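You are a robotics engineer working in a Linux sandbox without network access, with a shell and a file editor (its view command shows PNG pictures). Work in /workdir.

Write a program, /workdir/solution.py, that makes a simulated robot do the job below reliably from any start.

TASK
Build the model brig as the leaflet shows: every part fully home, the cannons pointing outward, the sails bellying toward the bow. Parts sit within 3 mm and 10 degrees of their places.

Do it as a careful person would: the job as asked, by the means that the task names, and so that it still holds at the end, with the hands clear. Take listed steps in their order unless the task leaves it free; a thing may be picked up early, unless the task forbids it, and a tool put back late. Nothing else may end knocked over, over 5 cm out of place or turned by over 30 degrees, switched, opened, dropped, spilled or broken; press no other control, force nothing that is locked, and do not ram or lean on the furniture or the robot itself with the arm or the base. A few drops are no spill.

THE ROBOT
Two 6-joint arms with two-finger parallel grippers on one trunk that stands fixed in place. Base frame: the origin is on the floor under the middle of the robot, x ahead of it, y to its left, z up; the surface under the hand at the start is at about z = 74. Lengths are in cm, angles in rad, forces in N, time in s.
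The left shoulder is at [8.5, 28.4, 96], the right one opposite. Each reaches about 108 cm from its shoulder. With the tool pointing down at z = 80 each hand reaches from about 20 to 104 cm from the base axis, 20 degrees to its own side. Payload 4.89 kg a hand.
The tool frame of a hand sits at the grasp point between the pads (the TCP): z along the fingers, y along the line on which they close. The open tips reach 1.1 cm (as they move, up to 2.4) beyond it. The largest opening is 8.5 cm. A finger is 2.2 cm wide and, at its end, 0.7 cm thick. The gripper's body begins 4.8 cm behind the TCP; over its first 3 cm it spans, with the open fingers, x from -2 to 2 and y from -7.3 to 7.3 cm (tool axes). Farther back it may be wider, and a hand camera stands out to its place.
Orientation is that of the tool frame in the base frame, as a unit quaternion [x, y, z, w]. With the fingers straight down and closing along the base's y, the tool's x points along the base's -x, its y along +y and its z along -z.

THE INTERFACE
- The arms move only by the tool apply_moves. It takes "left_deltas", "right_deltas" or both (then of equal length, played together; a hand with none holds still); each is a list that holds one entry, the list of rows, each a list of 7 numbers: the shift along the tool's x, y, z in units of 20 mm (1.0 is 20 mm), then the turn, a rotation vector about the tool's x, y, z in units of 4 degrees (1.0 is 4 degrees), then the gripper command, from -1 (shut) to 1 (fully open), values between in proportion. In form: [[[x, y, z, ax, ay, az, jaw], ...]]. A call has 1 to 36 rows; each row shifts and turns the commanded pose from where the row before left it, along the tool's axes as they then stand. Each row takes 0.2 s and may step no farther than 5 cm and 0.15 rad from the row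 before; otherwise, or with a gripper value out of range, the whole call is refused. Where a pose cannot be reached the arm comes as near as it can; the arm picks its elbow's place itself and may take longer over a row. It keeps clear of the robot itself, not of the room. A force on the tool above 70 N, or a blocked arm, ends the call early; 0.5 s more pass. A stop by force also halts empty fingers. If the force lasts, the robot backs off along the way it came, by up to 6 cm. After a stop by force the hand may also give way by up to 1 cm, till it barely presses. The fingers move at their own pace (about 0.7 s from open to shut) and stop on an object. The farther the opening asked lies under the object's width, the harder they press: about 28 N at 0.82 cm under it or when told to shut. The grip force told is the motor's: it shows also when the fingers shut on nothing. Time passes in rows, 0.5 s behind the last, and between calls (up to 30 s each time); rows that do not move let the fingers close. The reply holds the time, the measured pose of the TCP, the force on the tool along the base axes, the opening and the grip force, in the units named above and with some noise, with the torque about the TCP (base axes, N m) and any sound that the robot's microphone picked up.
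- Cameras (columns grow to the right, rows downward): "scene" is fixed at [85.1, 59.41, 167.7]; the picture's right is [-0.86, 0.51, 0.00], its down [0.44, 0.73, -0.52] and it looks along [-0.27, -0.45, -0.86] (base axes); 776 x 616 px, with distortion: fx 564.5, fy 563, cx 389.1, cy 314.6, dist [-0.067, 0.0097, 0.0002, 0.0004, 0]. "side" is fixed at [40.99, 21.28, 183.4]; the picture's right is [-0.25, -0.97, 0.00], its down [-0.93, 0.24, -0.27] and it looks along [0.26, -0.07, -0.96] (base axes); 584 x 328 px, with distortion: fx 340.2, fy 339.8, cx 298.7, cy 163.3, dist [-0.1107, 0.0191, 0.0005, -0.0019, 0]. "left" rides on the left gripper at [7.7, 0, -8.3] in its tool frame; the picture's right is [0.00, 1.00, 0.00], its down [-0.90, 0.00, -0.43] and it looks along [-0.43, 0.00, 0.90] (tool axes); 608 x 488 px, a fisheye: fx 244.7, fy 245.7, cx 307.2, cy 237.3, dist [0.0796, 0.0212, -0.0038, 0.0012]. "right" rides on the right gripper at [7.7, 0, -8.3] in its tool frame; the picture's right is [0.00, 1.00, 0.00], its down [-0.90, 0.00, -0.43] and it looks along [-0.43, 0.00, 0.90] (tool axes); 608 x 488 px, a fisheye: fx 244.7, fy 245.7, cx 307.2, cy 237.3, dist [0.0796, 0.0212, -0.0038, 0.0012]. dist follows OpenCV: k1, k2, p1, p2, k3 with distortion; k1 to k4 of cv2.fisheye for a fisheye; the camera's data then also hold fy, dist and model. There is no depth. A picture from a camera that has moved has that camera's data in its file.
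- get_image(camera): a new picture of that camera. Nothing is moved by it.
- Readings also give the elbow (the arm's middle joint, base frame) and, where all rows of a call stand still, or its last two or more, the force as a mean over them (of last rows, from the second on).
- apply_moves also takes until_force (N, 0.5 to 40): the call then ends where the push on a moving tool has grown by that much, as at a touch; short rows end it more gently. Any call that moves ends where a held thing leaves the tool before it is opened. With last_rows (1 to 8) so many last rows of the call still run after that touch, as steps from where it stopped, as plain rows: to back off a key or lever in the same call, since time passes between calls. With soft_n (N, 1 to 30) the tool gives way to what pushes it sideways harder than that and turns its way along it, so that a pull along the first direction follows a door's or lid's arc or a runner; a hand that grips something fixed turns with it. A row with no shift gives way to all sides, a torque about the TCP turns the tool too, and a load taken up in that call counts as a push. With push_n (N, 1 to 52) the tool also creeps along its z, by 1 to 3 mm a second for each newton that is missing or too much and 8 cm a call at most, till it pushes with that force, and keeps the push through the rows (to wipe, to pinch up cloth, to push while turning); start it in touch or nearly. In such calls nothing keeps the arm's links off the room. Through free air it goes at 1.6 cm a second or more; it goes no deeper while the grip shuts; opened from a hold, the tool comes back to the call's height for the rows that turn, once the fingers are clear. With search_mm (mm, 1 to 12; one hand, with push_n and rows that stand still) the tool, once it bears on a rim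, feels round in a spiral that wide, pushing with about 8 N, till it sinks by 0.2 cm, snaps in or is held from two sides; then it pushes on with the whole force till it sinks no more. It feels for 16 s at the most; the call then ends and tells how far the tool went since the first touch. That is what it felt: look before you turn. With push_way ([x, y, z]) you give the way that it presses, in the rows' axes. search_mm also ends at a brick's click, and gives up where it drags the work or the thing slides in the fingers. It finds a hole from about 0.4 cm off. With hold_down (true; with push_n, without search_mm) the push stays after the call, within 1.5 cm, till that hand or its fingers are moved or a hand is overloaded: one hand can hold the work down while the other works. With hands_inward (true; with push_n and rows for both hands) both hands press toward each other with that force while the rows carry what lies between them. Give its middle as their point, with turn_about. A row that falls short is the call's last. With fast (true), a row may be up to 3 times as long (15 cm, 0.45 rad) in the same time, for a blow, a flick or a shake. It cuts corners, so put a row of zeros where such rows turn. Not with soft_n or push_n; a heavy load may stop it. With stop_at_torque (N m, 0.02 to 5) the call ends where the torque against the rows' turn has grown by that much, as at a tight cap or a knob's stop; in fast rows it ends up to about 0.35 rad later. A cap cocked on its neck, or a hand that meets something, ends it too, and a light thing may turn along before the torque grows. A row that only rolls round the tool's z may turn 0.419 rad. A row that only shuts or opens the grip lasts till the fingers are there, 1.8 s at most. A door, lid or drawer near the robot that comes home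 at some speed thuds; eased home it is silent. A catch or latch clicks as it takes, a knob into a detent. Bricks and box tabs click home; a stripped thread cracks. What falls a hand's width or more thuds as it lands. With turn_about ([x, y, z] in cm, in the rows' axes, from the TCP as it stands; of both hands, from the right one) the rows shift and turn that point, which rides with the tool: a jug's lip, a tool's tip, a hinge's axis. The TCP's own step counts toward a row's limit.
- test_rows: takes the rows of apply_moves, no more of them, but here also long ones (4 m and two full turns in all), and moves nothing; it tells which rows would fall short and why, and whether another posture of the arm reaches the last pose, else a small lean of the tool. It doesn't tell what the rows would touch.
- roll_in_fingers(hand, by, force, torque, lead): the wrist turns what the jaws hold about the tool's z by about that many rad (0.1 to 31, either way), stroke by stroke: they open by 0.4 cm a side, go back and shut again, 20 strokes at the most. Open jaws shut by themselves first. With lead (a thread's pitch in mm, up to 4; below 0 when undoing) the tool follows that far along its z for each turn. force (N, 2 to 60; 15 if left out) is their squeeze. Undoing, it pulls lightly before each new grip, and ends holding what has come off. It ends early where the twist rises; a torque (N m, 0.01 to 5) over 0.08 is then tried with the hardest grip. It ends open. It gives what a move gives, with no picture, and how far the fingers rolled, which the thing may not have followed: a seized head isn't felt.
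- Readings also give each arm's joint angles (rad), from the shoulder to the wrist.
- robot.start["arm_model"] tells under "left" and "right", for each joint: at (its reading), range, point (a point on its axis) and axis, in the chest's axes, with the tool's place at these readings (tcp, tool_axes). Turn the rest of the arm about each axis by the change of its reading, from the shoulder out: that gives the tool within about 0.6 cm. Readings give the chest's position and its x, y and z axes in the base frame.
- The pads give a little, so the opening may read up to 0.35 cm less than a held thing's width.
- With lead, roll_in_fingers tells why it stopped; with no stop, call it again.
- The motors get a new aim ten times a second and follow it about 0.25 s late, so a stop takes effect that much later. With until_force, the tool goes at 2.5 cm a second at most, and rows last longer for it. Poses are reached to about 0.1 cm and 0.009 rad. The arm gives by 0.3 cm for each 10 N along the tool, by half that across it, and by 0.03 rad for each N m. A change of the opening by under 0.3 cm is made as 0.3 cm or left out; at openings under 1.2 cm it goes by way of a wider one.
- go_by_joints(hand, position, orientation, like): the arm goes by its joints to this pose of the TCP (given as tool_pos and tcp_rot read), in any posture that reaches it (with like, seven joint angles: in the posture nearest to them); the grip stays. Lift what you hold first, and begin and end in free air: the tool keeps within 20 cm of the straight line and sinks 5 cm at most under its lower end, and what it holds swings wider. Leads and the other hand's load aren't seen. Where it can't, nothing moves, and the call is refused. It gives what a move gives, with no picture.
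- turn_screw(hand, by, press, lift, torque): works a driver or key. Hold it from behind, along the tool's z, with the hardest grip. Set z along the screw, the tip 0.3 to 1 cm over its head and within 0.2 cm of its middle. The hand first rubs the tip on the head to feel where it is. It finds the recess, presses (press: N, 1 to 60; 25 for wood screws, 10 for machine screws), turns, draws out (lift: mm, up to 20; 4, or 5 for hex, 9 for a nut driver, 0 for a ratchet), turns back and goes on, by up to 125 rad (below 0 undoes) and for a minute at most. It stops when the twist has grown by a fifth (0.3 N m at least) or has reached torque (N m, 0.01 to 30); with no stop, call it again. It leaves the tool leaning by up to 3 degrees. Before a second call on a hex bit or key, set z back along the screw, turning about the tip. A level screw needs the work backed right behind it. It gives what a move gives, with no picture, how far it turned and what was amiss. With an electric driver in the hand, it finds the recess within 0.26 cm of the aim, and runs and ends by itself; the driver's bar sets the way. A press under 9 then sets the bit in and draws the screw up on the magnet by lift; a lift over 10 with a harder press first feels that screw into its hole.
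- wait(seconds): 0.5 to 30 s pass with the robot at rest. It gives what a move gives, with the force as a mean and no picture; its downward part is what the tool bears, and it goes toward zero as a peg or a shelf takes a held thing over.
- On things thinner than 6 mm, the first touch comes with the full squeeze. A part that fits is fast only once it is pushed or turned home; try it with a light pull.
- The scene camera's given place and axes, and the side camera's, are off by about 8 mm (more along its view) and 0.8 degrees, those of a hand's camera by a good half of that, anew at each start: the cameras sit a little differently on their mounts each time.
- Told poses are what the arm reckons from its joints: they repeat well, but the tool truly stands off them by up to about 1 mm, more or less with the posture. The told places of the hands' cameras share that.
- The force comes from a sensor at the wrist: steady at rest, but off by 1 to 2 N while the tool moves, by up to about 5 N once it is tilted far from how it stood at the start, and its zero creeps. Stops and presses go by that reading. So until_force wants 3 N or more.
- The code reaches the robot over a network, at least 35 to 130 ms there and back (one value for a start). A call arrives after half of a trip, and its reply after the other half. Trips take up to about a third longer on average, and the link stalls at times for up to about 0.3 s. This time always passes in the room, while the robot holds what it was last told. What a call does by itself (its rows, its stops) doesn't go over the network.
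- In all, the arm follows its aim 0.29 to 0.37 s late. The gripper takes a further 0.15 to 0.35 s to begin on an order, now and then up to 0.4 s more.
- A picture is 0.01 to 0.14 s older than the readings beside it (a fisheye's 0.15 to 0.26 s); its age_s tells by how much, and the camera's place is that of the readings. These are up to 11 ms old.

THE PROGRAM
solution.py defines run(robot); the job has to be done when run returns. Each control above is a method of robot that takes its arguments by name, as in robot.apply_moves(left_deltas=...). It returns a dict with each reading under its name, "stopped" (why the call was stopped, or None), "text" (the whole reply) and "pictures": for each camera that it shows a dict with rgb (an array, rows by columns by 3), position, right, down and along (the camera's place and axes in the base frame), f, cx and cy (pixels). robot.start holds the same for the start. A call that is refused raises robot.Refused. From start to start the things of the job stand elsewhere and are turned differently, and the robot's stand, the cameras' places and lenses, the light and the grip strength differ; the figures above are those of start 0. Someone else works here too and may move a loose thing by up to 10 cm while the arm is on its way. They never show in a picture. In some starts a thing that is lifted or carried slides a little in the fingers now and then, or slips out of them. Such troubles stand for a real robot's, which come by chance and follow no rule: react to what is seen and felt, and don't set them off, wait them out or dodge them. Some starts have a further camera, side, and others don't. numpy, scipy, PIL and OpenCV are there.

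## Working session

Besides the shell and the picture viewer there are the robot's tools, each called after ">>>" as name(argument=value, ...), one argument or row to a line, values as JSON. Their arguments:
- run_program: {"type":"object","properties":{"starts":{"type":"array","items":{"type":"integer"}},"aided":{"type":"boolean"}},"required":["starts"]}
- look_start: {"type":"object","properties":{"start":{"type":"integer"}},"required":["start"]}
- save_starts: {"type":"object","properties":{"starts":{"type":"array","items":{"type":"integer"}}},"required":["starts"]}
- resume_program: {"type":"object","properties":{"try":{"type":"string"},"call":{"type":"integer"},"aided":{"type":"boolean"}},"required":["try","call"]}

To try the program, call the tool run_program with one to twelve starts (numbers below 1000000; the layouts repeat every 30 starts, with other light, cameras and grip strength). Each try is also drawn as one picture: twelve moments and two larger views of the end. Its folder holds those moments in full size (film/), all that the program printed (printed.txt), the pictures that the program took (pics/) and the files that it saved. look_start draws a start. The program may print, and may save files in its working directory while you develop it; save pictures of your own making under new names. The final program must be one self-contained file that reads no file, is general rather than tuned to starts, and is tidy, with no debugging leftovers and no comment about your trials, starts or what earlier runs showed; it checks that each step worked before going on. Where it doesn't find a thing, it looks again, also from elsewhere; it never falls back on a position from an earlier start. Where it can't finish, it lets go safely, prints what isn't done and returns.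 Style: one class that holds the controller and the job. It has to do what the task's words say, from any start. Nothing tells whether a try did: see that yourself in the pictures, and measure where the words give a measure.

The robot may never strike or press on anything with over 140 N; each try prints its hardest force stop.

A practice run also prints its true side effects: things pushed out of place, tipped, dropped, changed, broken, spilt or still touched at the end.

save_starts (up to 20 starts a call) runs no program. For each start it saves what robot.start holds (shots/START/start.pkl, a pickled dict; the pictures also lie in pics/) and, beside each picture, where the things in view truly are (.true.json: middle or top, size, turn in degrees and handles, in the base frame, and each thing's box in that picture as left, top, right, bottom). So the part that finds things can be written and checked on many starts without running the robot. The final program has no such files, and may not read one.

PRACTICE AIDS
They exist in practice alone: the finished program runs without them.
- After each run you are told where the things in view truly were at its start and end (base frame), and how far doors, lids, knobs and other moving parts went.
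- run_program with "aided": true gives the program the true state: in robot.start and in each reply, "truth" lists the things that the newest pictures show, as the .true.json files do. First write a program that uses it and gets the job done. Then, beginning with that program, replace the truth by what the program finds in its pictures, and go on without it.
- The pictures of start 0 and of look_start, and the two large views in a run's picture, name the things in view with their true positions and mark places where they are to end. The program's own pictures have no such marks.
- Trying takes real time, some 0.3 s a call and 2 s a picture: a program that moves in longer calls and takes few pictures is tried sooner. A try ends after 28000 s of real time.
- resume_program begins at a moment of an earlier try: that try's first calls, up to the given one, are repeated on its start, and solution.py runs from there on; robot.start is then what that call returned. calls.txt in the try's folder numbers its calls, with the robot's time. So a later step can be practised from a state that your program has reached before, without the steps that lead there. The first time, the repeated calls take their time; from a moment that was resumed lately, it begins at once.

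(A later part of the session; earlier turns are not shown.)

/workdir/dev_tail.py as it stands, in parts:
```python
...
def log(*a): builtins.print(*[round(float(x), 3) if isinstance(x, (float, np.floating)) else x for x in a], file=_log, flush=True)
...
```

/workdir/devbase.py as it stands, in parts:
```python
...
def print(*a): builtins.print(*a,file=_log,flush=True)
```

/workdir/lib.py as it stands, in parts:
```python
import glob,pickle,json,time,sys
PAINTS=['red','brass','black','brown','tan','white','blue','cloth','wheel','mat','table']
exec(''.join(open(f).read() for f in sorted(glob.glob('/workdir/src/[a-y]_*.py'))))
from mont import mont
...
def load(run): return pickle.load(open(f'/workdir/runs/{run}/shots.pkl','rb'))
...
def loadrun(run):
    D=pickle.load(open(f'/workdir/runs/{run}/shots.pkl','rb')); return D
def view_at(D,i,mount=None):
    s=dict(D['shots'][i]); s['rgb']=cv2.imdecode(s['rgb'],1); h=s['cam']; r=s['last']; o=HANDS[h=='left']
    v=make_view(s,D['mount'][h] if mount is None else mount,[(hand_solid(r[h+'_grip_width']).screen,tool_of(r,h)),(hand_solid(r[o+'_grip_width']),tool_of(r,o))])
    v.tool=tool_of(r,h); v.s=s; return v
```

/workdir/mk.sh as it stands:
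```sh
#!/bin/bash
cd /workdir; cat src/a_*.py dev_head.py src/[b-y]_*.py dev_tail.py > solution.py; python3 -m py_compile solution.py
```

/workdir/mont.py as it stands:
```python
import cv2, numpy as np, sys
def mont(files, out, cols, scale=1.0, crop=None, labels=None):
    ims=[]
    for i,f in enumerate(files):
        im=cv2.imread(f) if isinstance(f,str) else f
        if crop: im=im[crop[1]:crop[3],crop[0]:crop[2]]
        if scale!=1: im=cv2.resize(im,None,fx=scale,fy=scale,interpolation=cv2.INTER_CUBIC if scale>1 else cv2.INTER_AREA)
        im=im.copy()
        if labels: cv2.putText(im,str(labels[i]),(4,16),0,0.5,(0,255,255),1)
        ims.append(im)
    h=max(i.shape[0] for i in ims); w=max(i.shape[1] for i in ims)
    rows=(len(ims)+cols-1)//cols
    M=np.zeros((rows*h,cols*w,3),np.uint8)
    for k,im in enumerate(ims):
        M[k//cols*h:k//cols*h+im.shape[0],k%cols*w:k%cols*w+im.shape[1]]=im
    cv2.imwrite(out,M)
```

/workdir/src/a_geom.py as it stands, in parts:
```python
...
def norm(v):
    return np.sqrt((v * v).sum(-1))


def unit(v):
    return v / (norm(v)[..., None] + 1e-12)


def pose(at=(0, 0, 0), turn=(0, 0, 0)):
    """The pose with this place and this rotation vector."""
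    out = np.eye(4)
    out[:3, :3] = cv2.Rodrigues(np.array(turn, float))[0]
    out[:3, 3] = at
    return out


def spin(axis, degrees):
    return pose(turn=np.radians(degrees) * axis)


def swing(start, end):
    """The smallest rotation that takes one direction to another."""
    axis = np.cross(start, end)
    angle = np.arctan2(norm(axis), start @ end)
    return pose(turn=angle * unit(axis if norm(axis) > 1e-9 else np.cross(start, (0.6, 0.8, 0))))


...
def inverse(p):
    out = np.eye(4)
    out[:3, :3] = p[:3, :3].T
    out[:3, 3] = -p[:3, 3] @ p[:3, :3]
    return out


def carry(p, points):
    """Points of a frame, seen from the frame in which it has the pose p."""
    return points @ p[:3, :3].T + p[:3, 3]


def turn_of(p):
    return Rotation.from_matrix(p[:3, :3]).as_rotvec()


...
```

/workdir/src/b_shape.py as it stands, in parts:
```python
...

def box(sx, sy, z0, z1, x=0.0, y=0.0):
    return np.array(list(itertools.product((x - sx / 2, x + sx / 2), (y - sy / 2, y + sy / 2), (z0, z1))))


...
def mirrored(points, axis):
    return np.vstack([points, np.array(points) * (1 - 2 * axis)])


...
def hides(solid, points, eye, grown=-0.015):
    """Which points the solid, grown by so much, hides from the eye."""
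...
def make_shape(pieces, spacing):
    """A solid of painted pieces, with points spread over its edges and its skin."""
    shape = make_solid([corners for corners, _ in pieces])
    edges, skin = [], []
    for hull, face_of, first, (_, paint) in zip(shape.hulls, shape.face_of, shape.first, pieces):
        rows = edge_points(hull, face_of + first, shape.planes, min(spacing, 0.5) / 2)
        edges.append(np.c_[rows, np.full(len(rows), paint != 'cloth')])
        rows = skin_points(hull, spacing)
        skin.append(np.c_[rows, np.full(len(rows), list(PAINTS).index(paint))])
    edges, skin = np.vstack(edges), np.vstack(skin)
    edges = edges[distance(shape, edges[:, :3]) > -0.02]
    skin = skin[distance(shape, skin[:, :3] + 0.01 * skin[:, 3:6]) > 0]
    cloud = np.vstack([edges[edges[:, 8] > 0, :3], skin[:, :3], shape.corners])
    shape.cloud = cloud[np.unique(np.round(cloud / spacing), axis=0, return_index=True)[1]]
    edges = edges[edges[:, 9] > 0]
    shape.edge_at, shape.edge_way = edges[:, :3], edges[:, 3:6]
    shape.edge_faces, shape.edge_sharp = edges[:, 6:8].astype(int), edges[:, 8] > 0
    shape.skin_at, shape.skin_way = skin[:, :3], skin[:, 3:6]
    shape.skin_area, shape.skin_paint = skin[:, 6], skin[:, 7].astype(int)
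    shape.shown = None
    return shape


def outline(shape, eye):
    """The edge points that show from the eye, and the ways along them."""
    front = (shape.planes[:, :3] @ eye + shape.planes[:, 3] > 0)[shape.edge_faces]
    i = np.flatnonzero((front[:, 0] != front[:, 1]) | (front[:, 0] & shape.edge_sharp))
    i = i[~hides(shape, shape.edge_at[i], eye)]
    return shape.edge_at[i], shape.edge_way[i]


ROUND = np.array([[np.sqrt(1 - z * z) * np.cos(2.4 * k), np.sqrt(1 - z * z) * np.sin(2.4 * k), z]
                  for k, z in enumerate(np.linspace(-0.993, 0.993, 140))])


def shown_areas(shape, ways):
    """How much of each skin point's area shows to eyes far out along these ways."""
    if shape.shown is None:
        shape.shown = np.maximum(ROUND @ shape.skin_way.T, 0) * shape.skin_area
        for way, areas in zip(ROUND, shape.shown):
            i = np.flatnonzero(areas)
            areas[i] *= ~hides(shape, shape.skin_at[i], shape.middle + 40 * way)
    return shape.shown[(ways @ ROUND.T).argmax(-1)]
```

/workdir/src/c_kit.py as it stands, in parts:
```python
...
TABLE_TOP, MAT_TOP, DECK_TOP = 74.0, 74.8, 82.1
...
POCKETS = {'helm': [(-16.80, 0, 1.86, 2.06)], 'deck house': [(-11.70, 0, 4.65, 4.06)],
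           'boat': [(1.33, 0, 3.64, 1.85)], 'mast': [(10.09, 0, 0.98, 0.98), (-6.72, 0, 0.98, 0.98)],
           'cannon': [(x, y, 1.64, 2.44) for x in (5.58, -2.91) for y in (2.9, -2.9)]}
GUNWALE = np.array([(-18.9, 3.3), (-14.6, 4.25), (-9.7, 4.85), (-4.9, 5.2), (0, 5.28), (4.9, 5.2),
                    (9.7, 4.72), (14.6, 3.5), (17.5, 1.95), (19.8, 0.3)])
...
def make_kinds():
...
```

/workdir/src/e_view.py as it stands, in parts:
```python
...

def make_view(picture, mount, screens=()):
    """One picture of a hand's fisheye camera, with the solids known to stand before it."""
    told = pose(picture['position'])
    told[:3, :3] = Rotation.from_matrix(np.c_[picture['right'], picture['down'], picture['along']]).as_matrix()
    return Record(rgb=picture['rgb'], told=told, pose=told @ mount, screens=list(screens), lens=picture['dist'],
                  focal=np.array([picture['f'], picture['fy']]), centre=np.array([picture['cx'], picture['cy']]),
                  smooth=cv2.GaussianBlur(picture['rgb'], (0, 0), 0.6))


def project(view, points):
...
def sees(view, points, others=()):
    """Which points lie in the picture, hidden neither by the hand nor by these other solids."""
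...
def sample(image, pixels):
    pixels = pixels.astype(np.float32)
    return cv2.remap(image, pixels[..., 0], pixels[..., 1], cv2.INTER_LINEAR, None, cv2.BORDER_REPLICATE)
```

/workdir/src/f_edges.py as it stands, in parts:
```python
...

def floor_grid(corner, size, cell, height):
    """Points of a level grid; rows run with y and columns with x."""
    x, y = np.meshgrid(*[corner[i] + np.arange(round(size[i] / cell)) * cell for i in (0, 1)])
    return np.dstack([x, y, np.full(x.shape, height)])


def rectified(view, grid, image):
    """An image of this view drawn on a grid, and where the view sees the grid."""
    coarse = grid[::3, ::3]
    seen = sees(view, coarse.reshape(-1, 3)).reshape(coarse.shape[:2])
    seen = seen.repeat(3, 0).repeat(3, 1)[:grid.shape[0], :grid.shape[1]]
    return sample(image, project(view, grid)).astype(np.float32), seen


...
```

View /workdir/v/m1.png

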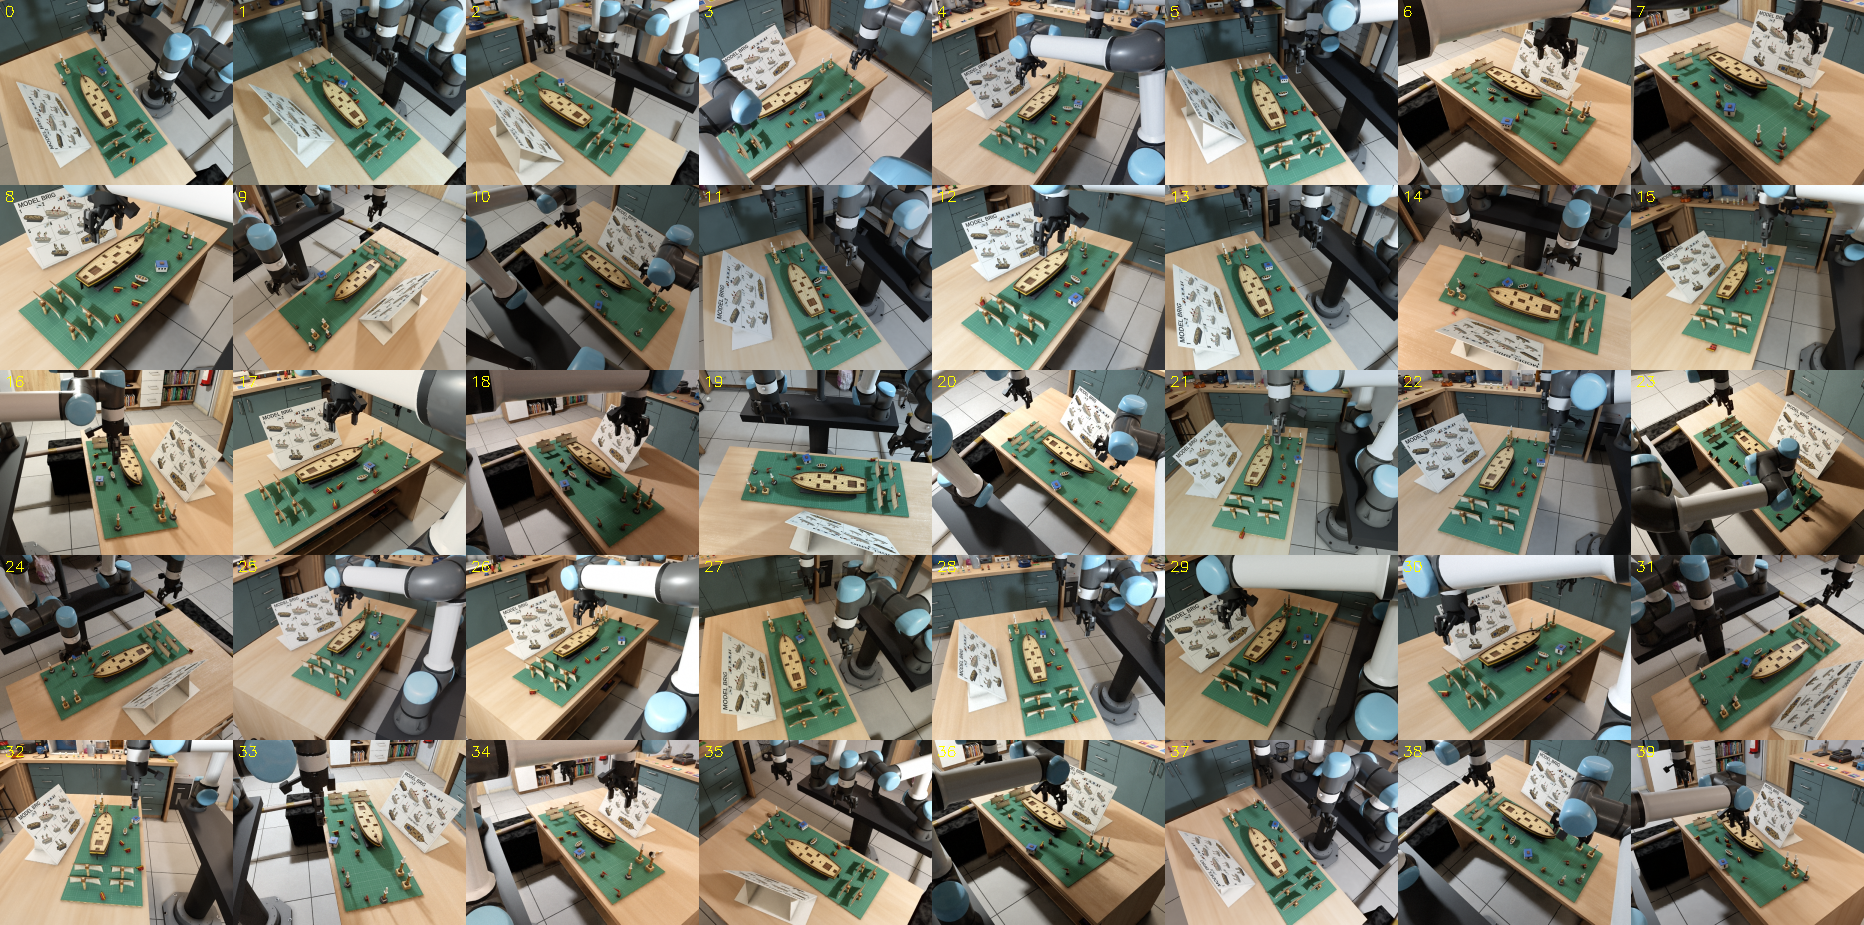

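```bash
cd /workdir && cat > col2.py <<'E'
from lib import *
R=np.load('col.npy'); rng=np.random.default_rng(0)
def feat(c,ref):
    l=np.log(c*np.array([70,115,92])/ref+12); return np.c_[l.mean(1),l[:,0]-l[:,1],l[:,1]-l[:,2]]
F=feat(R[:,5:8],R[:,8:11]); ims=[]
for p,n in enumerate(PAINTS):
    k=np.flatnonzero(R[:,3]==p); w=R[k,4]/R[k,4].sum(); k=rng.choice(k,5000,p=w.astype(float)/w.astype(float).sum())
    im=np.full((440,220,3),255,np.uint8)
    for a in (0,): cv2.line(im,(80,0),(80,440),(200,200,200)); cv2.line(im,(0,170),(220,170),(200,200,200))
    for f,c in zip(F[k],R[k,5:8]):
        col=tuple(int(x*0.9) for x in c[::-1])
        cv2.circle(im,(int(80+f[1]*130),int(170-f[2]*160)),0,col,1); cv2.circle(im,(int(80+f[1]*130),int(440-(f[0]-2.5)*70)),0,col,1)
    cv2.putText(im,n,(2,12),0,0.5,(0,0,0)); ims.append(im)
    print(n,len(k),np.median(F[k],0),1.48*np.median(abs(F[k]-np.median(F[k],0)),0))
mont(ims,'v/m1.png',6)
E
python3 col2.py
```

```text
red 5000 [3.996 0.68  0.238] [0.559 0.416 0.126]
brass 5000 [4.474 0.224 0.801] [0.491 0.146 0.358]
black 5000 [4.187 0.109 0.156] [0.453 0.133 0.129]
brown 5000 [4.533 0.213 0.295] [0.437 0.13  0.111]
tan 5000 [5.122 0.142 0.29 ] [0.266 0.082 0.076]
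white 5000 [5.171 0.017 0.068] [0.257 0.062 0.05 ]
blue 5000 [ 4.731 -0.368 -0.419] [0.135 0.122 0.096]
cloth 5000 [4.847 0.096 0.266] [0.211 0.057 0.041]
wheel 5000 [4.527 0.275 0.497] [0.338 0.115 0.109]
mat 5000 [ 4.627 -0.437  0.199] [0.156 0.04  0.032]
table 5000 [5.236 0.136 0.184] [0.113 0.094 0.045]
```

View /workdir/v/m1.png

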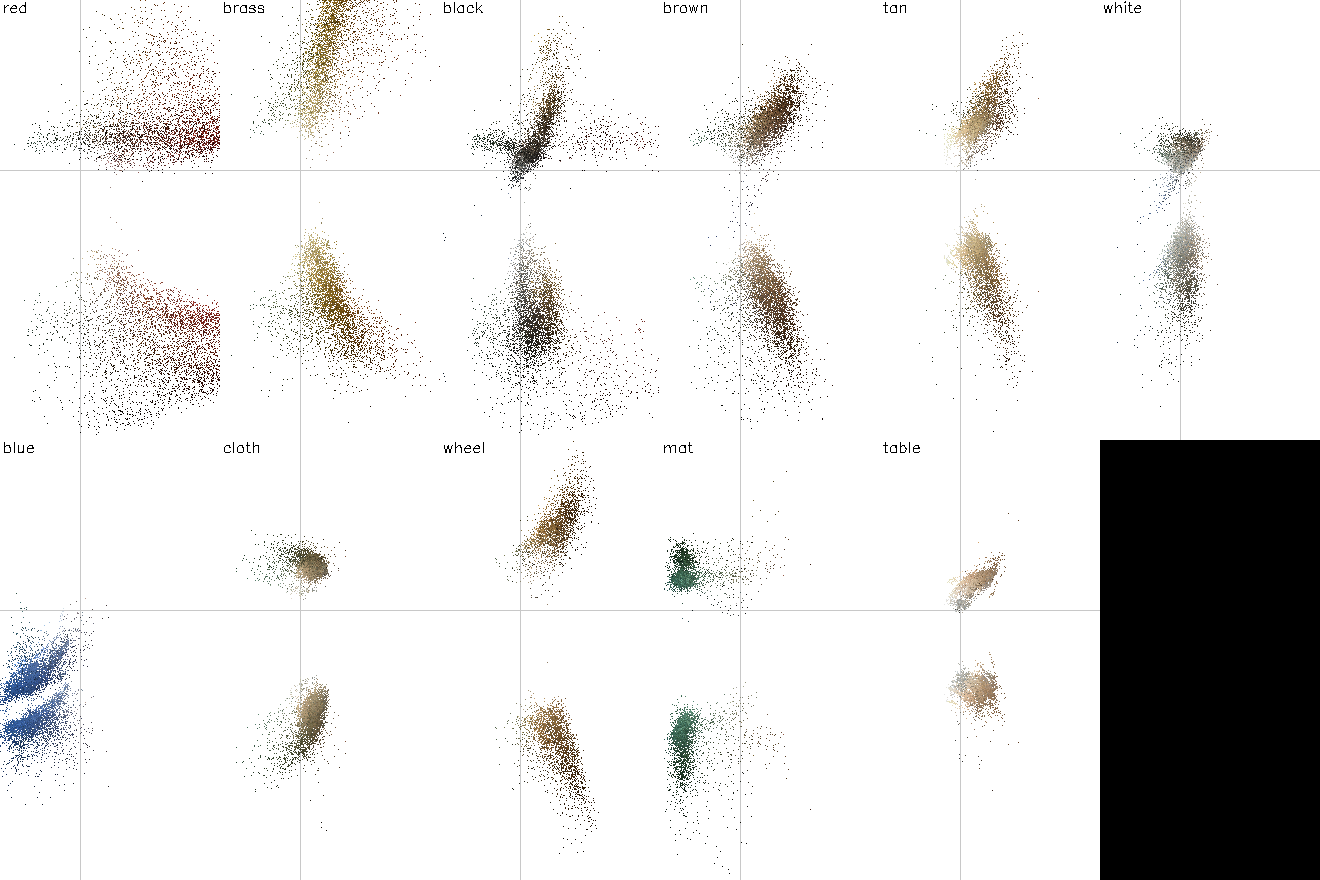

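```bash
cd /workdir && cat > col3.py <<'E'
from lib import *
R=np.load('col.npy'); rng=np.random.default_rng(0)
def feat(c):
    l=np.log(c+12); return np.c_[l.mean(1),l[:,0]-l[:,1],l[:,1]-l[:,2]]
def unfeat(f):
    g=f[0]-(f[1]-f[2])/3; return np.exp([g+f[1],g,g-f[2]])-12
F=feat(R[:,5:8]*np.array([70,115,92])/R[:,8:11])
for p,n in enumerate(PAINTS):
    m=(R[:,3]==p)
    if n in('black',): m&=R[:,2]!=9
    k=np.flatnonzero(m); w=R[k,4].astype(float)
    cnt=np.bincount((R[k,2]+1).astype(int),w); w=w/cnt[(R[k,2]+1).astype(int)]**0.7
    f=F[rng.choice(k,8000,p=w/w.sum())]
    if n=='table': f=f[f[:,2]>0.1]
    K=4; mu=np.array([np.median(f[np.argsort(f[:,0])][i*len(f)//K:(i+1)*len(f)//K],0) for i in range(K)]); s=0.1
    for it in range(60):
        d=(((f[:,None]-mu)/np.array([0.15+s,s,s]))**2).sum(-1); l=(1+d/6)**-4.5; r=l/l.sum(1,keepdims=True); u=r*9/(6+d)
        mu=(u[...,None]*f[:,None]).sum(0)/u.sum(0)[:,None]; s=np.sqrt((u*((f[:,None]-mu)[...,1:]**2).sum(-1)).sum()/2/len(f))
    print(f"'{n}': ({s:.2f},",*[f"{tuple(int(x) for x in unfeat(m))}," for m in mu[np.argsort(mu[:,0])]],r.mean(0)[np.argsort(mu[:,0])])
E
python3 col3.py
cat > t7.py <<'E'
from lib import *
out=[]
for run in ('012_start34','012_start50','012_start45','012_start58'):
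    D=loadrun(run); hull=D['hull']; grid=floor_grid(hull[:2,3]-(35,65),(85,130),0.2,74.4)
    tot=np.zeros(grid.shape); cnt=np.zeros(grid.shape[:2])
    for i in range(20):
        v=view_at(D,i); im,seen=rectified(v,grid,v.smooth); w=seen*(20/norm(grid-v.pose[:3,3]))**4; tot+=im*w[...,None]; cnt+=w
    im=np.uint8(tot/(cnt[...,None]+1e-9))[...,::-1].copy()
    for k in range(0,650,50): cv2.line(im,(0,k+25),(8,k+25),(0,0,255))
    for k in range(0,425,50): cv2.line(im,(k+25,0),(k+25,8),(0,0,255))
    out.append(im)
mont(out,'v/m1.png',4)
E
python3 t7.py
```

```text
'red': (0.16, (40, 20, 10), (79, 20, 12), (119, 46, 33), (114, 81, 62), [0.19  0.246 0.275 0.289]
'brass': (0.11, (92, 58, 9), (122, 91, 27), (134, 110, 48), (167, 150, 95), [0.229 0.267 0.264 0.241]
'black': (0.08, (41, 14, 9), (46, 43, 36), (92, 71, 45), (104, 101, 93), [0.129 0.345 0.28  0.246]
'brown': (0.09, (49, 33, 18), (89, 65, 42), (120, 96, 71), (116, 108, 90), [0.23  0.265 0.261 0.245]
'tan': (0.06, (126, 90, 46), (144, 114, 70), (184, 155, 111), (195, 177, 136), [0.205 0.278 0.264 0.254]
'white': (0.04, (101, 94, 78), (154, 161, 150), (191, 178, 163), (199, 195, 188), [0.168 0.269 0.258 0.306]
'blue': (0.06, (52, 92, 158), (62, 98, 160), (70, 101, 155), (97, 118, 159), [0.25  0.279 0.266 0.205]
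'cloth': (0.04, (80, 84, 57), (119, 107, 77), (145, 132, 100), (152, 131, 98), [0.143 0.282 0.282 0.293]
'wheel': (0.07, (80, 50, 20), (113, 81, 43), (123, 105, 66), (140, 105, 61), [0.21  0.271 0.239 0.28 ]
'mat': (0.04, (40, 68, 45), (70, 116, 94), (70, 116, 94), (72, 118, 95), [0.168 0.278 0.278 0.277]
'table': (0.03, (185, 176, 148), (205, 171, 138), (220, 174, 138), (202, 178, 148), [0.222 0.278 0.259 0.241]
```

View /workdir/v/m1.png

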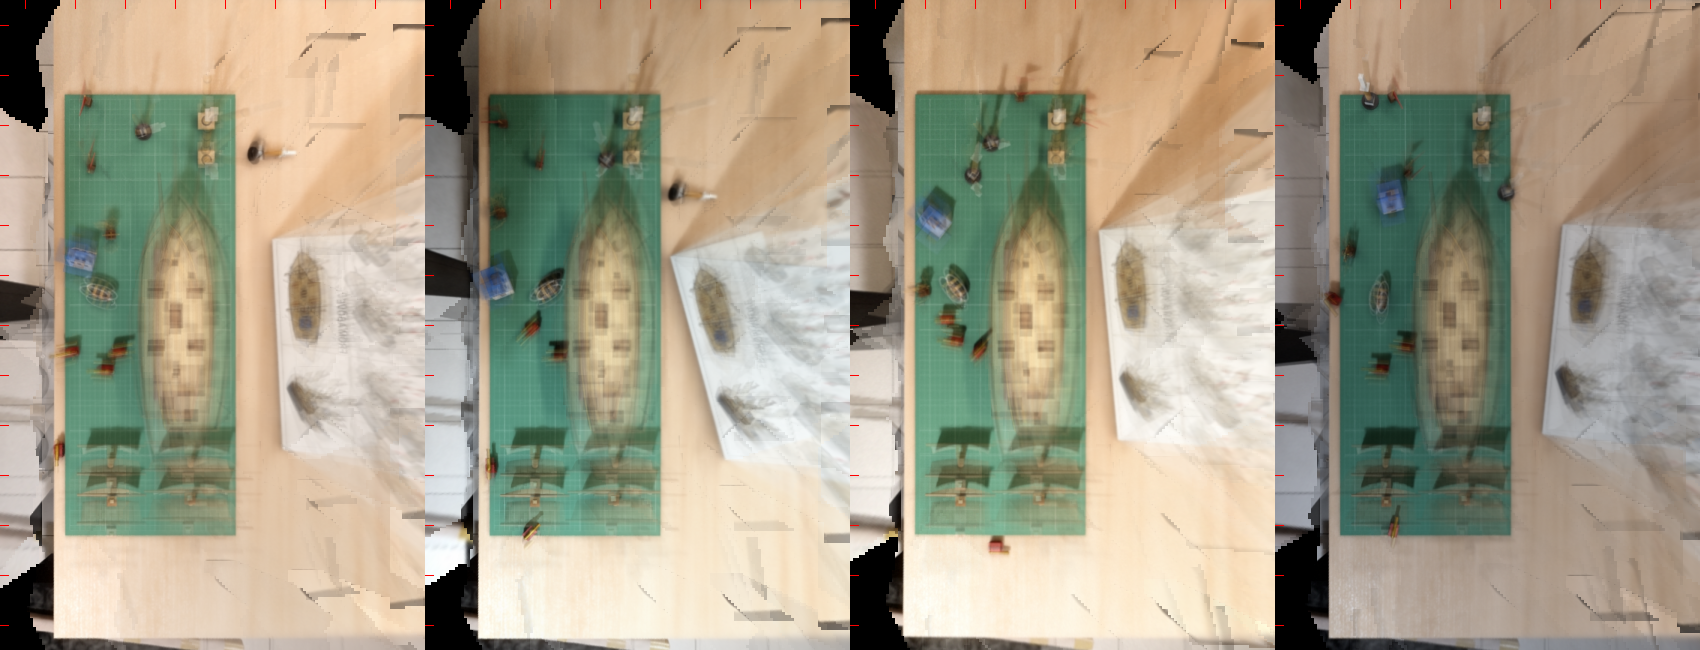

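```bash
cd /workdir && cp -r src old/src2 && python3 - <<'E'
import re
# paints go into the shapes section
s=open('src/b_shape.py').read()
s=s.replace('''def box(sx, sy, z0''','''# For each paint: how far its hue scatters, and its colour from deep shade to full light.
PAINTS = {'red': (0.16, (40, 16, 9), (80, 20, 12), (125, 35, 25), (150, 90, 70)),
          'brass': (0.13, (70, 45, 8), (120, 88, 20), (150, 120, 45), (200, 180, 110)),
          'black': (0.09, (15, 12, 10), (46, 43, 36), (80, 72, 60), (115, 112, 105)),
          'brown': (0.09, (40, 26, 14), (85, 58, 37), (120, 92, 67), (160, 135, 110)),
          'tan': (0.07, (95, 66, 32), (140, 108, 62), (184, 155, 108), (215, 195, 150)),
          'white': (0.05, (95, 92, 78), (150, 152, 140), (192, 185, 175), (230, 228, 222)),
          'blue': (0.08, (30, 52, 95), (55, 93, 158), (75, 105, 160), (115, 135, 175)),
          'cloth': (0.05, (72, 76, 50), (112, 102, 72), (145, 130, 99), (175, 155, 120)),
          'wheel': (0.08, (60, 38, 16), (100, 70, 35), (130, 100, 58), (160, 130, 85)),
          'mat': (0.05, (20, 40, 25), (42, 74, 50), (70, 115, 92), (100, 145, 122)),
          'table': (0.045, (135, 100, 68), (190, 155, 120), (215, 175, 140), (215, 200, 175))}


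def box(sx, sy, z0''',1)
s=s.replace('''    shape.shown = None
    return shape''','''    shape.pieces, shape.shown = pieces, None
    return shape''')
open('src/b_shape.py','w').write(s)
s=open('src/e_view.py').read()
s=s.replace('''def make_view(picture''','''def tones(rgb):
    """Brightness, redness and yellowness."""
    red, green, blue = np.moveaxis(np.log(rgb + np.float32(12)), -1, 0)
    return np.stack([(red + green + blue) / 3, red - green, green - blue], -1)


def balance(rgb):
    """The gains that give the mat its usual colour in this picture."""
    pixels = rgb[::4, ::4].reshape(-1, 3)
    _, redness, yellowness = tones(pixels).T
    green = pixels[(redness < -0.27) & (abs(yellowness - 0.24) < 0.16)]
    return np.float32(PAINTS['mat'][3] / np.percentile(green, 55, axis=0) if len(green) > 300 else (1, 1, 1))


def make_view(picture''',1)
s=s.replace("smooth=cv2.GaussianBlur(picture['rgb'], (0, 0), 0.6))","smooth=cv2.GaussianBlur(picture['rgb'], (0, 0), 0.6), gains=balance(picture['rgb']))")
open('src/e_view.py','w').write(s)
s=open('src/f_edges.py').read()
s=s[:s.index('def floor_grid')].rstrip()+'\n\n\n'
open('src/f_edges.py','w').write(s)
s=open('lib.py').read().replace("PAINTS=['red','brass','black','brown','tan','white','blue','cloth','wheel','mat','table']\n","");open('lib.py','w').write(s)
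open('dev_head.py','w').write('')
E
cat > src/g_bench.py <<'E'
# ------------------------------------------------------------------ hull, mat and leaflet

def level_grid(middle, size, cell, height):
    """Points of a level grid; rows run with y and columns with x."""
    x, y = np.meshgrid(*[middle[i] + np.arange(-size[i] / 2, size[i] / 2, cell) for i in (0, 1)])
    return np.dstack([x, y, np.full(x.shape, height)])


def rectified(view, grid, others=()):
    """The view's balanced colours drawn on a grid, and where it sees the grid."""
    coarse = grid[1::3, 1::3]
    seen = sees(view, coarse.reshape(-1, 3), others).reshape(coarse.shape[:2])
    seen = np.pad(seen.repeat(3, 0).repeat(3, 1), (0, 2))[:grid.shape[0], :grid.shape[1]]
    return sample(view.smooth, project(view, grid)) * view.gains, seen


def mosaic(views, grid):
    """The views' colours on a grid, the nearer ones counting for more; grey where none sees it."""
    total, count = np.full(grid.shape, 1e-4), np.full(grid.shape[:2], 1e-6)
    for view in views:
        colours, seen = rectified(view, grid)
        weight = seen * (20 / norm(grid - view.pose[:3, 3])) ** 4
        total += weight[..., None] * colours
        count += weight
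    return np.float32(total / count[..., None])


def find_pattern(image, grid, area, patches, yaws):
    """The pose at which patches (corners, value) on a dark area best match an image, and how well."""
    cell = grid[0, 1, 0] - grid[0, 0, 0]
    half = int(norm(area).max() / cell) + 1

    def match(yaw):
        pattern, within = np.zeros((2, 2 * half + 1, 2 * half + 1), np.float32)
        for canvas, corners, value in [(within, area, 1)] + [(pattern, *patch) for patch in patches]:
            pixels = carry(spin(Z, yaw), corners)[:, :2] / cell + half
            cv2.fillConvexPoly(canvas, cv2.convexHull(np.int32(pixels * 16)), value, shift=4)
        pattern = (pattern - pattern[within > 0].mean()) * within
        sums = [cv2.matchTemplate(a, b, cv2.TM_CCORR) for a, b in ((image, pattern), (image, within), (image ** 2, within))]
        scatter = np.maximum(sums[2] - sums[1] ** 2 / within.sum(), 0.01 * within.sum())
        _, best, _, (column, row) = cv2.minMaxLoc(np.float32(sums[0] / np.sqrt(scatter * (pattern ** 2).sum())))
        return best, yaw, tuple(grid[row + half, column + half])

    best, yaw, at = max(map(match, max(map(match, yaws))[1] + np.arange(-4, 5)))
    return pose(at) @ spin(Z, yaw), best


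def find_hull(views, near=None):
    """The hull's pose, by its light deck with the dark pockets, and how well that matches."""
    grid = level_grid((75, 5), (100, 140), 0.4, DECK_TOP) if near is None else level_grid(near[:, 3], (72, 72), 0.4, DECK_TOP)
    yaws = range(0, 360, 6) if near is None else np.degrees(turn_of(near)[2]) + np.arange(-30, 31, 6)
    deck = mirrored(np.c_[GUNWALE, np.zeros(len(GUNWALE))], Y)
    pockets = [(box(sx - 0.4, sy - 0.4, 0, 0, x, y), 0) for x, y, sx, sy in itertools.chain(*POCKETS.values())]
    return find_pattern(mosaic(views, grid)[..., 0] / 110, grid, deck * (1.08, 1.3, 1),
                        [(deck * (0.97, 0.9, 1), 1)] + pockets, yaws)


def find_mat(views, hull):
    """The green mat under the hull: its pose, with x away from the robot, and its half size."""
    grid = level_grid(hull[:, 3], (70, 130), 0.25, MAT_TOP - 0.2)
    green = np.uint8(tones(mosaic(views, grid))[..., 1] < -0.12)
    count, labels = cv2.connectedComponents(cv2.morphologyEx(green, cv2.MORPH_OPEN, np.ones((7, 7))))
    points = grid[labels == 1 + np.bincount(labels.ravel(), minlength=count + 1)[1:].argmax()]
    if len(points) < 5000:
        return None
    middle, size, yaw = cv2.minAreaRect(np.float32(points[:, :2]))
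    quarters = round(yaw / 90)
    return Record(place=pose((*middle, MAT_TOP)) @ spin(Z, yaw - 90 * quarters), half=np.roll(size, quarters) / 2)


def find_leaflet(views, mat):
    """The pose of the leaflet's lower edge, white on the table behind the mat, and how well that matches."""
    grid = level_grid(carry(mat.place, (mat.half[0] + 8) * X), (76, 110), 0.4, TABLE_TOP)
    _, redness, yellowness = np.moveaxis(tones(mosaic(views, grid)), -1, 0)
    white = -4 * np.clip(abs(redness) + abs(yellowness), 0.1, 0.35)
    return find_pattern(white, grid, box(5, 50, 0, 0), [(box(2.5, 42, 0, 0, 1.25), 1)], range(-42, 43, 6))


E
cat > src/h_parts.py <<'E'
# -------------------------------------------------------------------------- finding parts

# What a cell of a chart shows when no part is before it: unknown, or one of these paints.
UNKNOWN, ON_MAT, ON_TABLE, ON_DECK = range(4)
GROUND_PAINTS = {ON_MAT: ['mat'], ON_TABLE: ['mat', 'table'], ON_DECK: ['tan']}
SHADES, CELL = 40, 0.2


@functools.cache
def evidence_table():
    """For each ground and colour, the log odds of each paint against that ground."""
    levels = np.float32((np.arange(SHADES) + 0.5) ** 2 * 280 / SHADES ** 2)
    colours, likely = tones(np.array(list(itertools.product(levels, repeat=3)))), {}
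    for name, (spread, *shades) in PAINTS.items():
        spreads = np.array([0.15 + spread, spread, spread])
        apart = norm((colours[:, None] - tones(np.array(shades))) / spreads)
        likely[name] = ((1 + apart ** 2 / 6) ** -4.5).mean(1, keepdims=True) / spreads.prod()
    paints = np.hstack(list(likely.values()))
    stray, table = 0.1 * paints.mean(1, keepdims=True) + 0.01, [np.zeros_like(paints)]
    for names in GROUND_PAINTS.values():
        ground = sum(likely[name] for name in names)
        table.append(np.log((paints + 0.1 * ground + 0.5 * stray) / (ground + stray)))
    return np.float32(np.vstack(table))


def make_chart(view, ground, others):
    """A picture laid on the ground's level; each cell holds its row of the evidence table."""
    eye = view.pose[:3, 3]
    low, high = np.maximum(ground.low - 12, eye[:2] - 42), np.minimum(ground.high + 12, eye[:2] + 42)
    grid = level_grid((low + high) / 2, np.maximum(high - low, 2), CELL, ground.level)
    colours, seen = rectified(view, grid, others)
    shades = np.minimum(np.sqrt(colours / 280) * SHADES, SHADES - 1).astype(np.int32) @ (SHADES ** 2, SHADES, 1)
    seen = cv2.erode(np.uint8(seen), np.ones((3, 3)))
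    rows = np.pad((ground.shows(grid) * SHADES ** 3 + shades) * seen, 1).astype(np.int32)
    return Record(eye=np.float32(eye), level=ground.level, grid=grid, rows=rows, corner=np.float32(grid[0, 0, :2] - 1.5 * CELL))


def read_chart(chart, points):
    """The rows of the evidence table for what the chart shows behind these points."""
    stretch = np.float32((chart.eye[2] - chart.level) / CELL) / np.maximum(chart.eye[2] - points[..., 2], 1)
    column, row = [np.clip((points[..., i] - chart.eye[i]) * stretch + (chart.eye[i] - chart.corner[i]) / CELL,
                           0, chart.rows.shape[1 - i] - 1).astype(np.int32) for i in (0, 1)]
    return chart.rows[row, column]


def cover(chart, shape, place):
    """Blanks the cells of a chart that a newly found thing hides."""
    eye, middle = chart.eye, carry(place, shape.middle)
    coarse = chart.grid[1::3, 1::3]
    hidden = hides(shape, carry(inverse(place), coarse.reshape(-1, 3)), carry(inverse(place), eye), 0.2)
    hidden = np.pad(hidden.reshape(coarse.shape[:2]).repeat(3, 0).repeat(3, 1), (1, 3))
    chart.rows[hidden[:chart.rows.shape[0], :chart.rows.shape[1]]] = 0


def trust(charts, points, most):
    """How much each chart counts for each point: the nearest few that see it count."""
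    weights = np.array([(read_chart(c, points) > 0) * (25 / np.maximum(norm(points - c.eye), 18)) ** 3 for c in charts])
    weights[weights < np.sort(weights, 0)[-min(most, len(charts))]] = 0
    return weights / (weights.sum(0) + 0.1)


def rate(rest, places, charts, count=400, most=5):
    """The evidence, in cm², that the charts give for a shape at each of these poses."""
    shape, places = rest.shape, np.float32(places)
    pick = slice(None, None, max(1, len(shape.skin_at) // count))
    centres = places[:, :3, :3] @ np.float32(rest.centre) + places[:, :3, 3]
    points = np.float32(shape.skin_at[pick]) @ places[:, :3, :3].transpose(0, 2, 1) + places[:, None, :3, 3]
    total = np.zeros(len(places))
    for chart, weights in zip(charts, trust(charts, centres, most)):
        i = np.flatnonzero(weights)
        if len(i):
            areas = shown_areas(shape, unit(((chart.eye - centres[i])[:, None] @ places[i, :3, :3])[:, 0]), pick)
            evidence = evidence_table()[read_chart(chart, points[i]), shape.skin_paint[pick]]
            total[i] += weights[i] * (areas * evidence).sum(1) * pick.step
    return total


def rests_of(kind):
    """The ways in which a part stays put: on its stand, or on a face of its outline."""
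    if kind.rests is None:
        shape = kind.shape
        solid = [hull for hull, (_, paint) in zip(shape.hulls, shape.pieces) if paint != 'cloth']
        centre = np.average([hull.points.mean(0) for hull in solid], 0, [hull.volume for hull in solid])
        planes = ConvexHull(shape.corners).equations
        heights = -(planes[:, :3] @ centre + planes[:, 3])
        kind.rests, downs = [], []
        for i in np.argsort(heights):
            down = planes[i, :3]
            steady = heights[i] < heights[planes[:, :3] @ down > 0.99].min() + 1e-3
            inside = (planes[:, :3] @ (centre + (heights[i] - 1e-3) * down) + planes[:, 3]).max() < 0
            if steady and inside and not any(down @ other > 0.95 for other in downs):
                downs += [variant[:3, :3] @ down for variant in kind.variants]
                kind.rests.append(Record(kind=kind, shape=shape, centre=centre, stand=None,
                                         place=pose(heights[i] * Z) @ swing(down, -Z) @ pose(-centre)))
        if kind.stand:
            both = shape.pieces + [(carry(kind.stand.place, c), paint) for c, paint in kind.stand.shape.pieces]
            kind.rests.append(Record(kind=kind, shape=make_shape(both, 0.3), centre=centre, stand=kind.stand,
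                                     place=pose(-centre * (1, 1, 0)) @ inverse(kind.stand.place)))
    return kind.rests


def dropped(rest, places, ground):
    """These poses, raised or sunk till the shape touches the ground."""
    if rest.stand:
        points = (places @ rest.stand.place)[:, None, :3, 3]
    else:
        points = rest.shape.cloud @ places[:, :3, :3].transpose(0, 2, 1) + places[:, None, :3, 3]
    places = places.copy()
    places[:, 2, 3] -= (points[..., 2] - ground.height(points)).min(1)
    return places


def guesses(rest, charts, ground):
    """Rough poses at which a part might rest so, the best one of each neighbourhood."""
    feet = level_grid((ground.low + ground.high) / 2, ground.high - ground.low, 0.6, 0).reshape(-1, 3)
    feet[:, 2] = ground.height(feet)
    centres = np.float32(feet + carry(rest.place, rest.centre))
    odds = evidence_table()[:, np.unique(rest.shape.skin_paint)].max(1)
    odds = (trust(charts, centres, 4) * [np.minimum(odds[read_chart(c, centres)], 2) for c in charts]).sum(0)
    feet = feet[(odds > 0.8) & (ground.shows(feet) != UNKNOWN)]
    wide = norm(carry(rest.place, rest.shape.corners)[:, :2]).max()
    full = 360 / len(rest.kind.variants) if rest.place[2, 2] > 0.9 else 360
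    turns = np.array([spin(Z, yaw) @ rest.place for yaw in np.linspace(0, full, int(full * wide / 55) + 3)[1:]])
    found = []
    for batch in np.array_split(feet, len(feet) * len(turns) // 4000 + 1) if len(feet) else []:
        places = np.repeat(turns[None], len(batch), 0)
        places[..., :3, 3] += batch[:, None]
        scores = rate(rest, places.reshape(-1, 4, 4), charts, 90, 3).reshape(len(batch), -1)
        found += [Record(rest=rest, place=p[s.argmax()], score=s.max(), at=at) for p, s, at in zip(places, scores, batch)]
    kept = []
    for guess in sorted(found, key=lambda g: -g.score):
        if guess.score > 2 and all(norm(guess.at - other.at) > 1.3 for other in kept):
            kept.append(guess)
    return kept


def polish(guess, charts, ground):
    """Shakes a guess about, keeping what the charts like best."""
    rest, noise = guess.rest, np.random.default_rng(0)
    wide = norm(carry(rest.place, rest.shape.corners)[:, :2]).max()
    edge = np.ptp(ground.height(carry(guess.place, rest.shape.corners))) > 0
    for size in (0.45, 0.3, 0.2, 0.15, 0.1):
        shifts, turns = noise.normal(size=(2, 60, 3)) * size * (np.arange(60) > 0)[:, None]
        about, places = carry(guess.place, rest.centre), np.repeat(guess.place[None], 60, 0)
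        turns = Rotation.from_rotvec(turns * (edge, edge, 1.3) / wide).as_matrix()
        places[:, :3, :3] = turns @ places[:, :3, :3]
        places[:, :3, 3] = about + shifts + turns @ (guess.place[:3, 3] - about)
        places = dropped(rest, places, ground)
        scores = rate(rest, places, charts)
        guess.place, guess.score = places[scores.argmax()], scores.max()


E
python3 - <<'E'
s=open('/workdir/src/b_shape.py').read()
s=s.replace("def shown_areas(shape, ways):","def shown_areas(shape, ways, pick):").replace("How much of each skin point's area shows","How much of the picked skin points' areas shows")
s=s.replace("shape.shown = np.maximum(ROUND @ shape.skin_way.T, 0) * shape.skin_area","shape.shown = np.float32(np.maximum(ROUND @ shape.skin_way.T, 0) * shape.skin_area)")
s=s.replace("return shape.shown[(ways @ ROUND.T).argmax(-1)]","return shape.shown[:, pick][(ways @ ROUND.T).argmax(-1)]")
s=s.replace("np.linspace(-0.993, 0.993, 140))])","np.linspace(-0.993, 0.993, 140))], np.float32)")
open('/workdir/src/b_shape.py','w').write(s)
E
cat > t7.py <<'E'
from lib import *
kinds=make_kinds()
for k in kinds.values():
    print(k.name,len(k.shape.skin_at),len(k.shape.cloud),[((-r.place[2,:3]).round(2).tolist(),round(carry(r.place,r.centre)[2],2)) for r in rests_of(k)],r"c",rests_of(k)[0].centre)
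for r in sorted(glob.glob('runs/012_*'))+sorted(glob.glob('runs/010_*')):
    D=loadrun(r[5:]); hull=D['hull']; V=[view_at(D,i) for i in range(20)]; t=time.time()
    m0=find_mat(V[:10],hull); m=find_mat(V,hull); l,q=find_leaflet(V,m); h,hq=find_hull(V[:5],hull)
    print(r[9:],m0.place[:2,3]-hull[:2,3],m0.half,m.place[:2,3]-hull[:2,3],m.half,np.degrees(turn_of(m.place)[2]).round(1),'leaf',l[:2,3]-hull[:2,3],np.degrees(turn_of(l)[2]).round(),round(q,2),round(hq,2),round(time.time()-t,1))
E
python3 t7.py
```

```text
cannon 329 281 [([1.0, -0.0, -0.0], np.float64(0.84)), ([-1.0, -0.0, -0.0], np.float64(0.84)), ([0.8, -0.0, 0.59], np.float64(1.0)), ([-0.8, -0.0, 0.59], np.float64(1.0)), ([-0.0, -0.0, -1.0], np.float64(1.01)), ([-0.0, -1.0, -0.08], np.float64(1.24))] c [-0.    -0.037  1.007]
boat 569 504 [([-0.0, 0.99, -0.12], np.float64(1.05)), ([0.0, 0.0, 1.0], np.float64(1.12)), ([-0.0, -0.0, -1.0], np.float64(1.3)), ([-0.82, -0.0, -0.57], np.float64(2.22))] c [-0.     0.     1.301]
deck house 1123 950 [([-0.0, -0.0, -1.0], np.float64(1.77)), ([0.0, 0.0, 1.0], np.float64(1.98)), ([-0.0, 1.0, -0.03], np.float64(2.06)), ([1.0, -0.0, -0.07], np.float64(2.41))] c [-0.     0.     1.774]
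helm 416 317 [([1.0, -0.0, -0.0], np.float64(0.9)), ([-0.0, 1.0, -0.08], np.float64(1.1)), ([0.61, -0.78, 0.18], np.float64(1.27)), ([0.61, 0.78, 0.18], np.float64(1.27)), ([-0.0, -0.0, -1.0], np.float64(1.29))] c [0.    0.    1.286]
mast 594 525 [([1.0, -0.0, 0.02], np.float64(0.88)), ([-0.0, -0.0, -1.0], np.float64(5.8)), ([0.0, 0.0, 1.0], np.float64(6.4)), ([-0.0, -0.0, -1.0], np.float64(5.8))] c [ 0.    -0.     5.796]
wide sail 1680 1306 [([0.0, 0.0, 1.0], np.float64(0.81)), ([0.77, -0.0, 0.63], np.float64(0.83)), ([-1.0, -0.0, -0.0], np.float64(1.23)), ([-0.0, -0.0, -1.0], np.float64(6.07))] c [0.408 0.    0.849]
topmast 614 522 [([-0.98, 0.11, 0.15], np.float64(1.37)), ([0.92, 0.38, 0.13], np.float64(1.41)), ([0.79, -0.6, 0.12], np.float64(1.43)), ([-0.0, -0.0, -1.0], np.float64(2.39)), ([0.0, 0.0, 1.0], np.float64(7.11))] c [ 0.    -0.     2.394]
narrow sail 1192 873 [([0.77, -0.0, 0.63], np.float64(0.79)), ([0.0, 0.0, 1.0], np.float64(0.81)), ([-1.0, -0.0, -0.0], np.float64(1.08)), ([-0.0, -0.0, -1.0], np.float64(6.07))] c [0.363 0.    0.849]
pennant 228 153 [([-0.0, -1.0, -0.0], np.float64(0.7)), ([-0.0, 1.0, -0.0], np.float64(0.7)), ([-1.0, -0.0, -0.0], np.float64(0.8)), ([-0.0, -0.0, -1.0], np.float64(1.1)), ([0.78, -0.0, -0.63], np.float64(1.15)), ([0.0, 0.0, 1.0], np.float64(2.9))] c [0.103 0.    1.095]
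start33 [-6.54  -1.986] [18.443 43.996] [-5.875 -2.125] [17.625 43.875] 0.0 leaf [ 12.55  -18.725] 0.0 0.89 0.86 1.2
start34 [-5.375 -1.875] [17.125 43.875] [-5.125 -2.125] [16.875 43.875] 0.0 leaf [20.55   3.675] -2.0 0.92 0.9 1.0
start35 [-5.125 -2.125] [16.875 43.875] [-5.125 -2.125] [16.875 43.875] 0.0 leaf [20.95  -3.925] 16.0 0.95 0.9 0.9
start36 [-7. -2.] [18.75 43.75] [-5.75  -2.125] [17.5   43.875] 0.0 leaf [15.35  -6.325] 2.0 0.97 0.9 1.0
start42 [-9.65  -1.839] [12.531 43.655] [-5.125 -2.   ] [16.875 43.75 ] 0.0 leaf [19.35 -3.  ] -11.0 0.97 0.91 0.9
start44 [-11.448  -2.039] [10.537 43.769] [-5.125 -2.125] [16.875 43.875] 0.0 leaf [15.75  -5.525] 0.0 0.98 0.9 1.0
start45 [-5.125 -1.875] [16.875 43.875] [-5.125 -2.125] [16.875 43.875] 0.0 leaf [16.95   2.075] -5.0 0.93 0.9 1.0
start47 [-9.262 -2.148] [13.085 43.869] [-5.    -2.125] [16.75  43.875] 0.0 leaf [19.75  -0.725] 2.0 0.97 0.9 0.9
start50 [-5.125 -1.875] [16.875 43.625] [-5.125 -2.125] [16.875 43.875] 0.0 leaf [19.75   6.475] -15.0 0.95 0.89 1.0
start53 [-8.695 -1.911] [13.253 43.907] [-5.125 -2.125] [16.875 43.875] 0.0 leaf [ 17.35  -15.525] 5.0 0.97 0.9 1.0
start56 [-4.875 -2.   ] [16.875 43.75 ] [-5.    -2.125] [16.75  43.875] 0.0 leaf [17.35   7.275] -3.0 0.94 0.9 0.9
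start58 [-8.625 -2.   ] [13.125 43.75 ] [-5. -2.] [16.75 43.75] 0.0 leaf [20.95  0.6 ] 6.0 0.97 0.91 1.1
start0 [-8.625 -1.875] [13.125 43.625] [-5. -2.] [16.75 43.75] 0.0 leaf [17.35  0.6 ] 5.0 0.96 0.91 1.1
start1 [-5. -2.] [16.75 43.75] [-5.125 -2.125] [16.875 43.875] 0.0 leaf [19.35  -5.125] 11.0 0.96 0.89 1.0
start7 [-9.281 -2.078] [13.1   43.799] [-5. -2.] [16.75 43.75] 0.0 leaf [18.95 -8.2 ] 10.0 0.96 0.91 0.9
start9 [-8.5 -2. ] [13.25 43.75] [-5. -2.] [16.75 43.75] 0.0 leaf [18.55  3.4 ] -6.0 0.98 0.91 0.9
```

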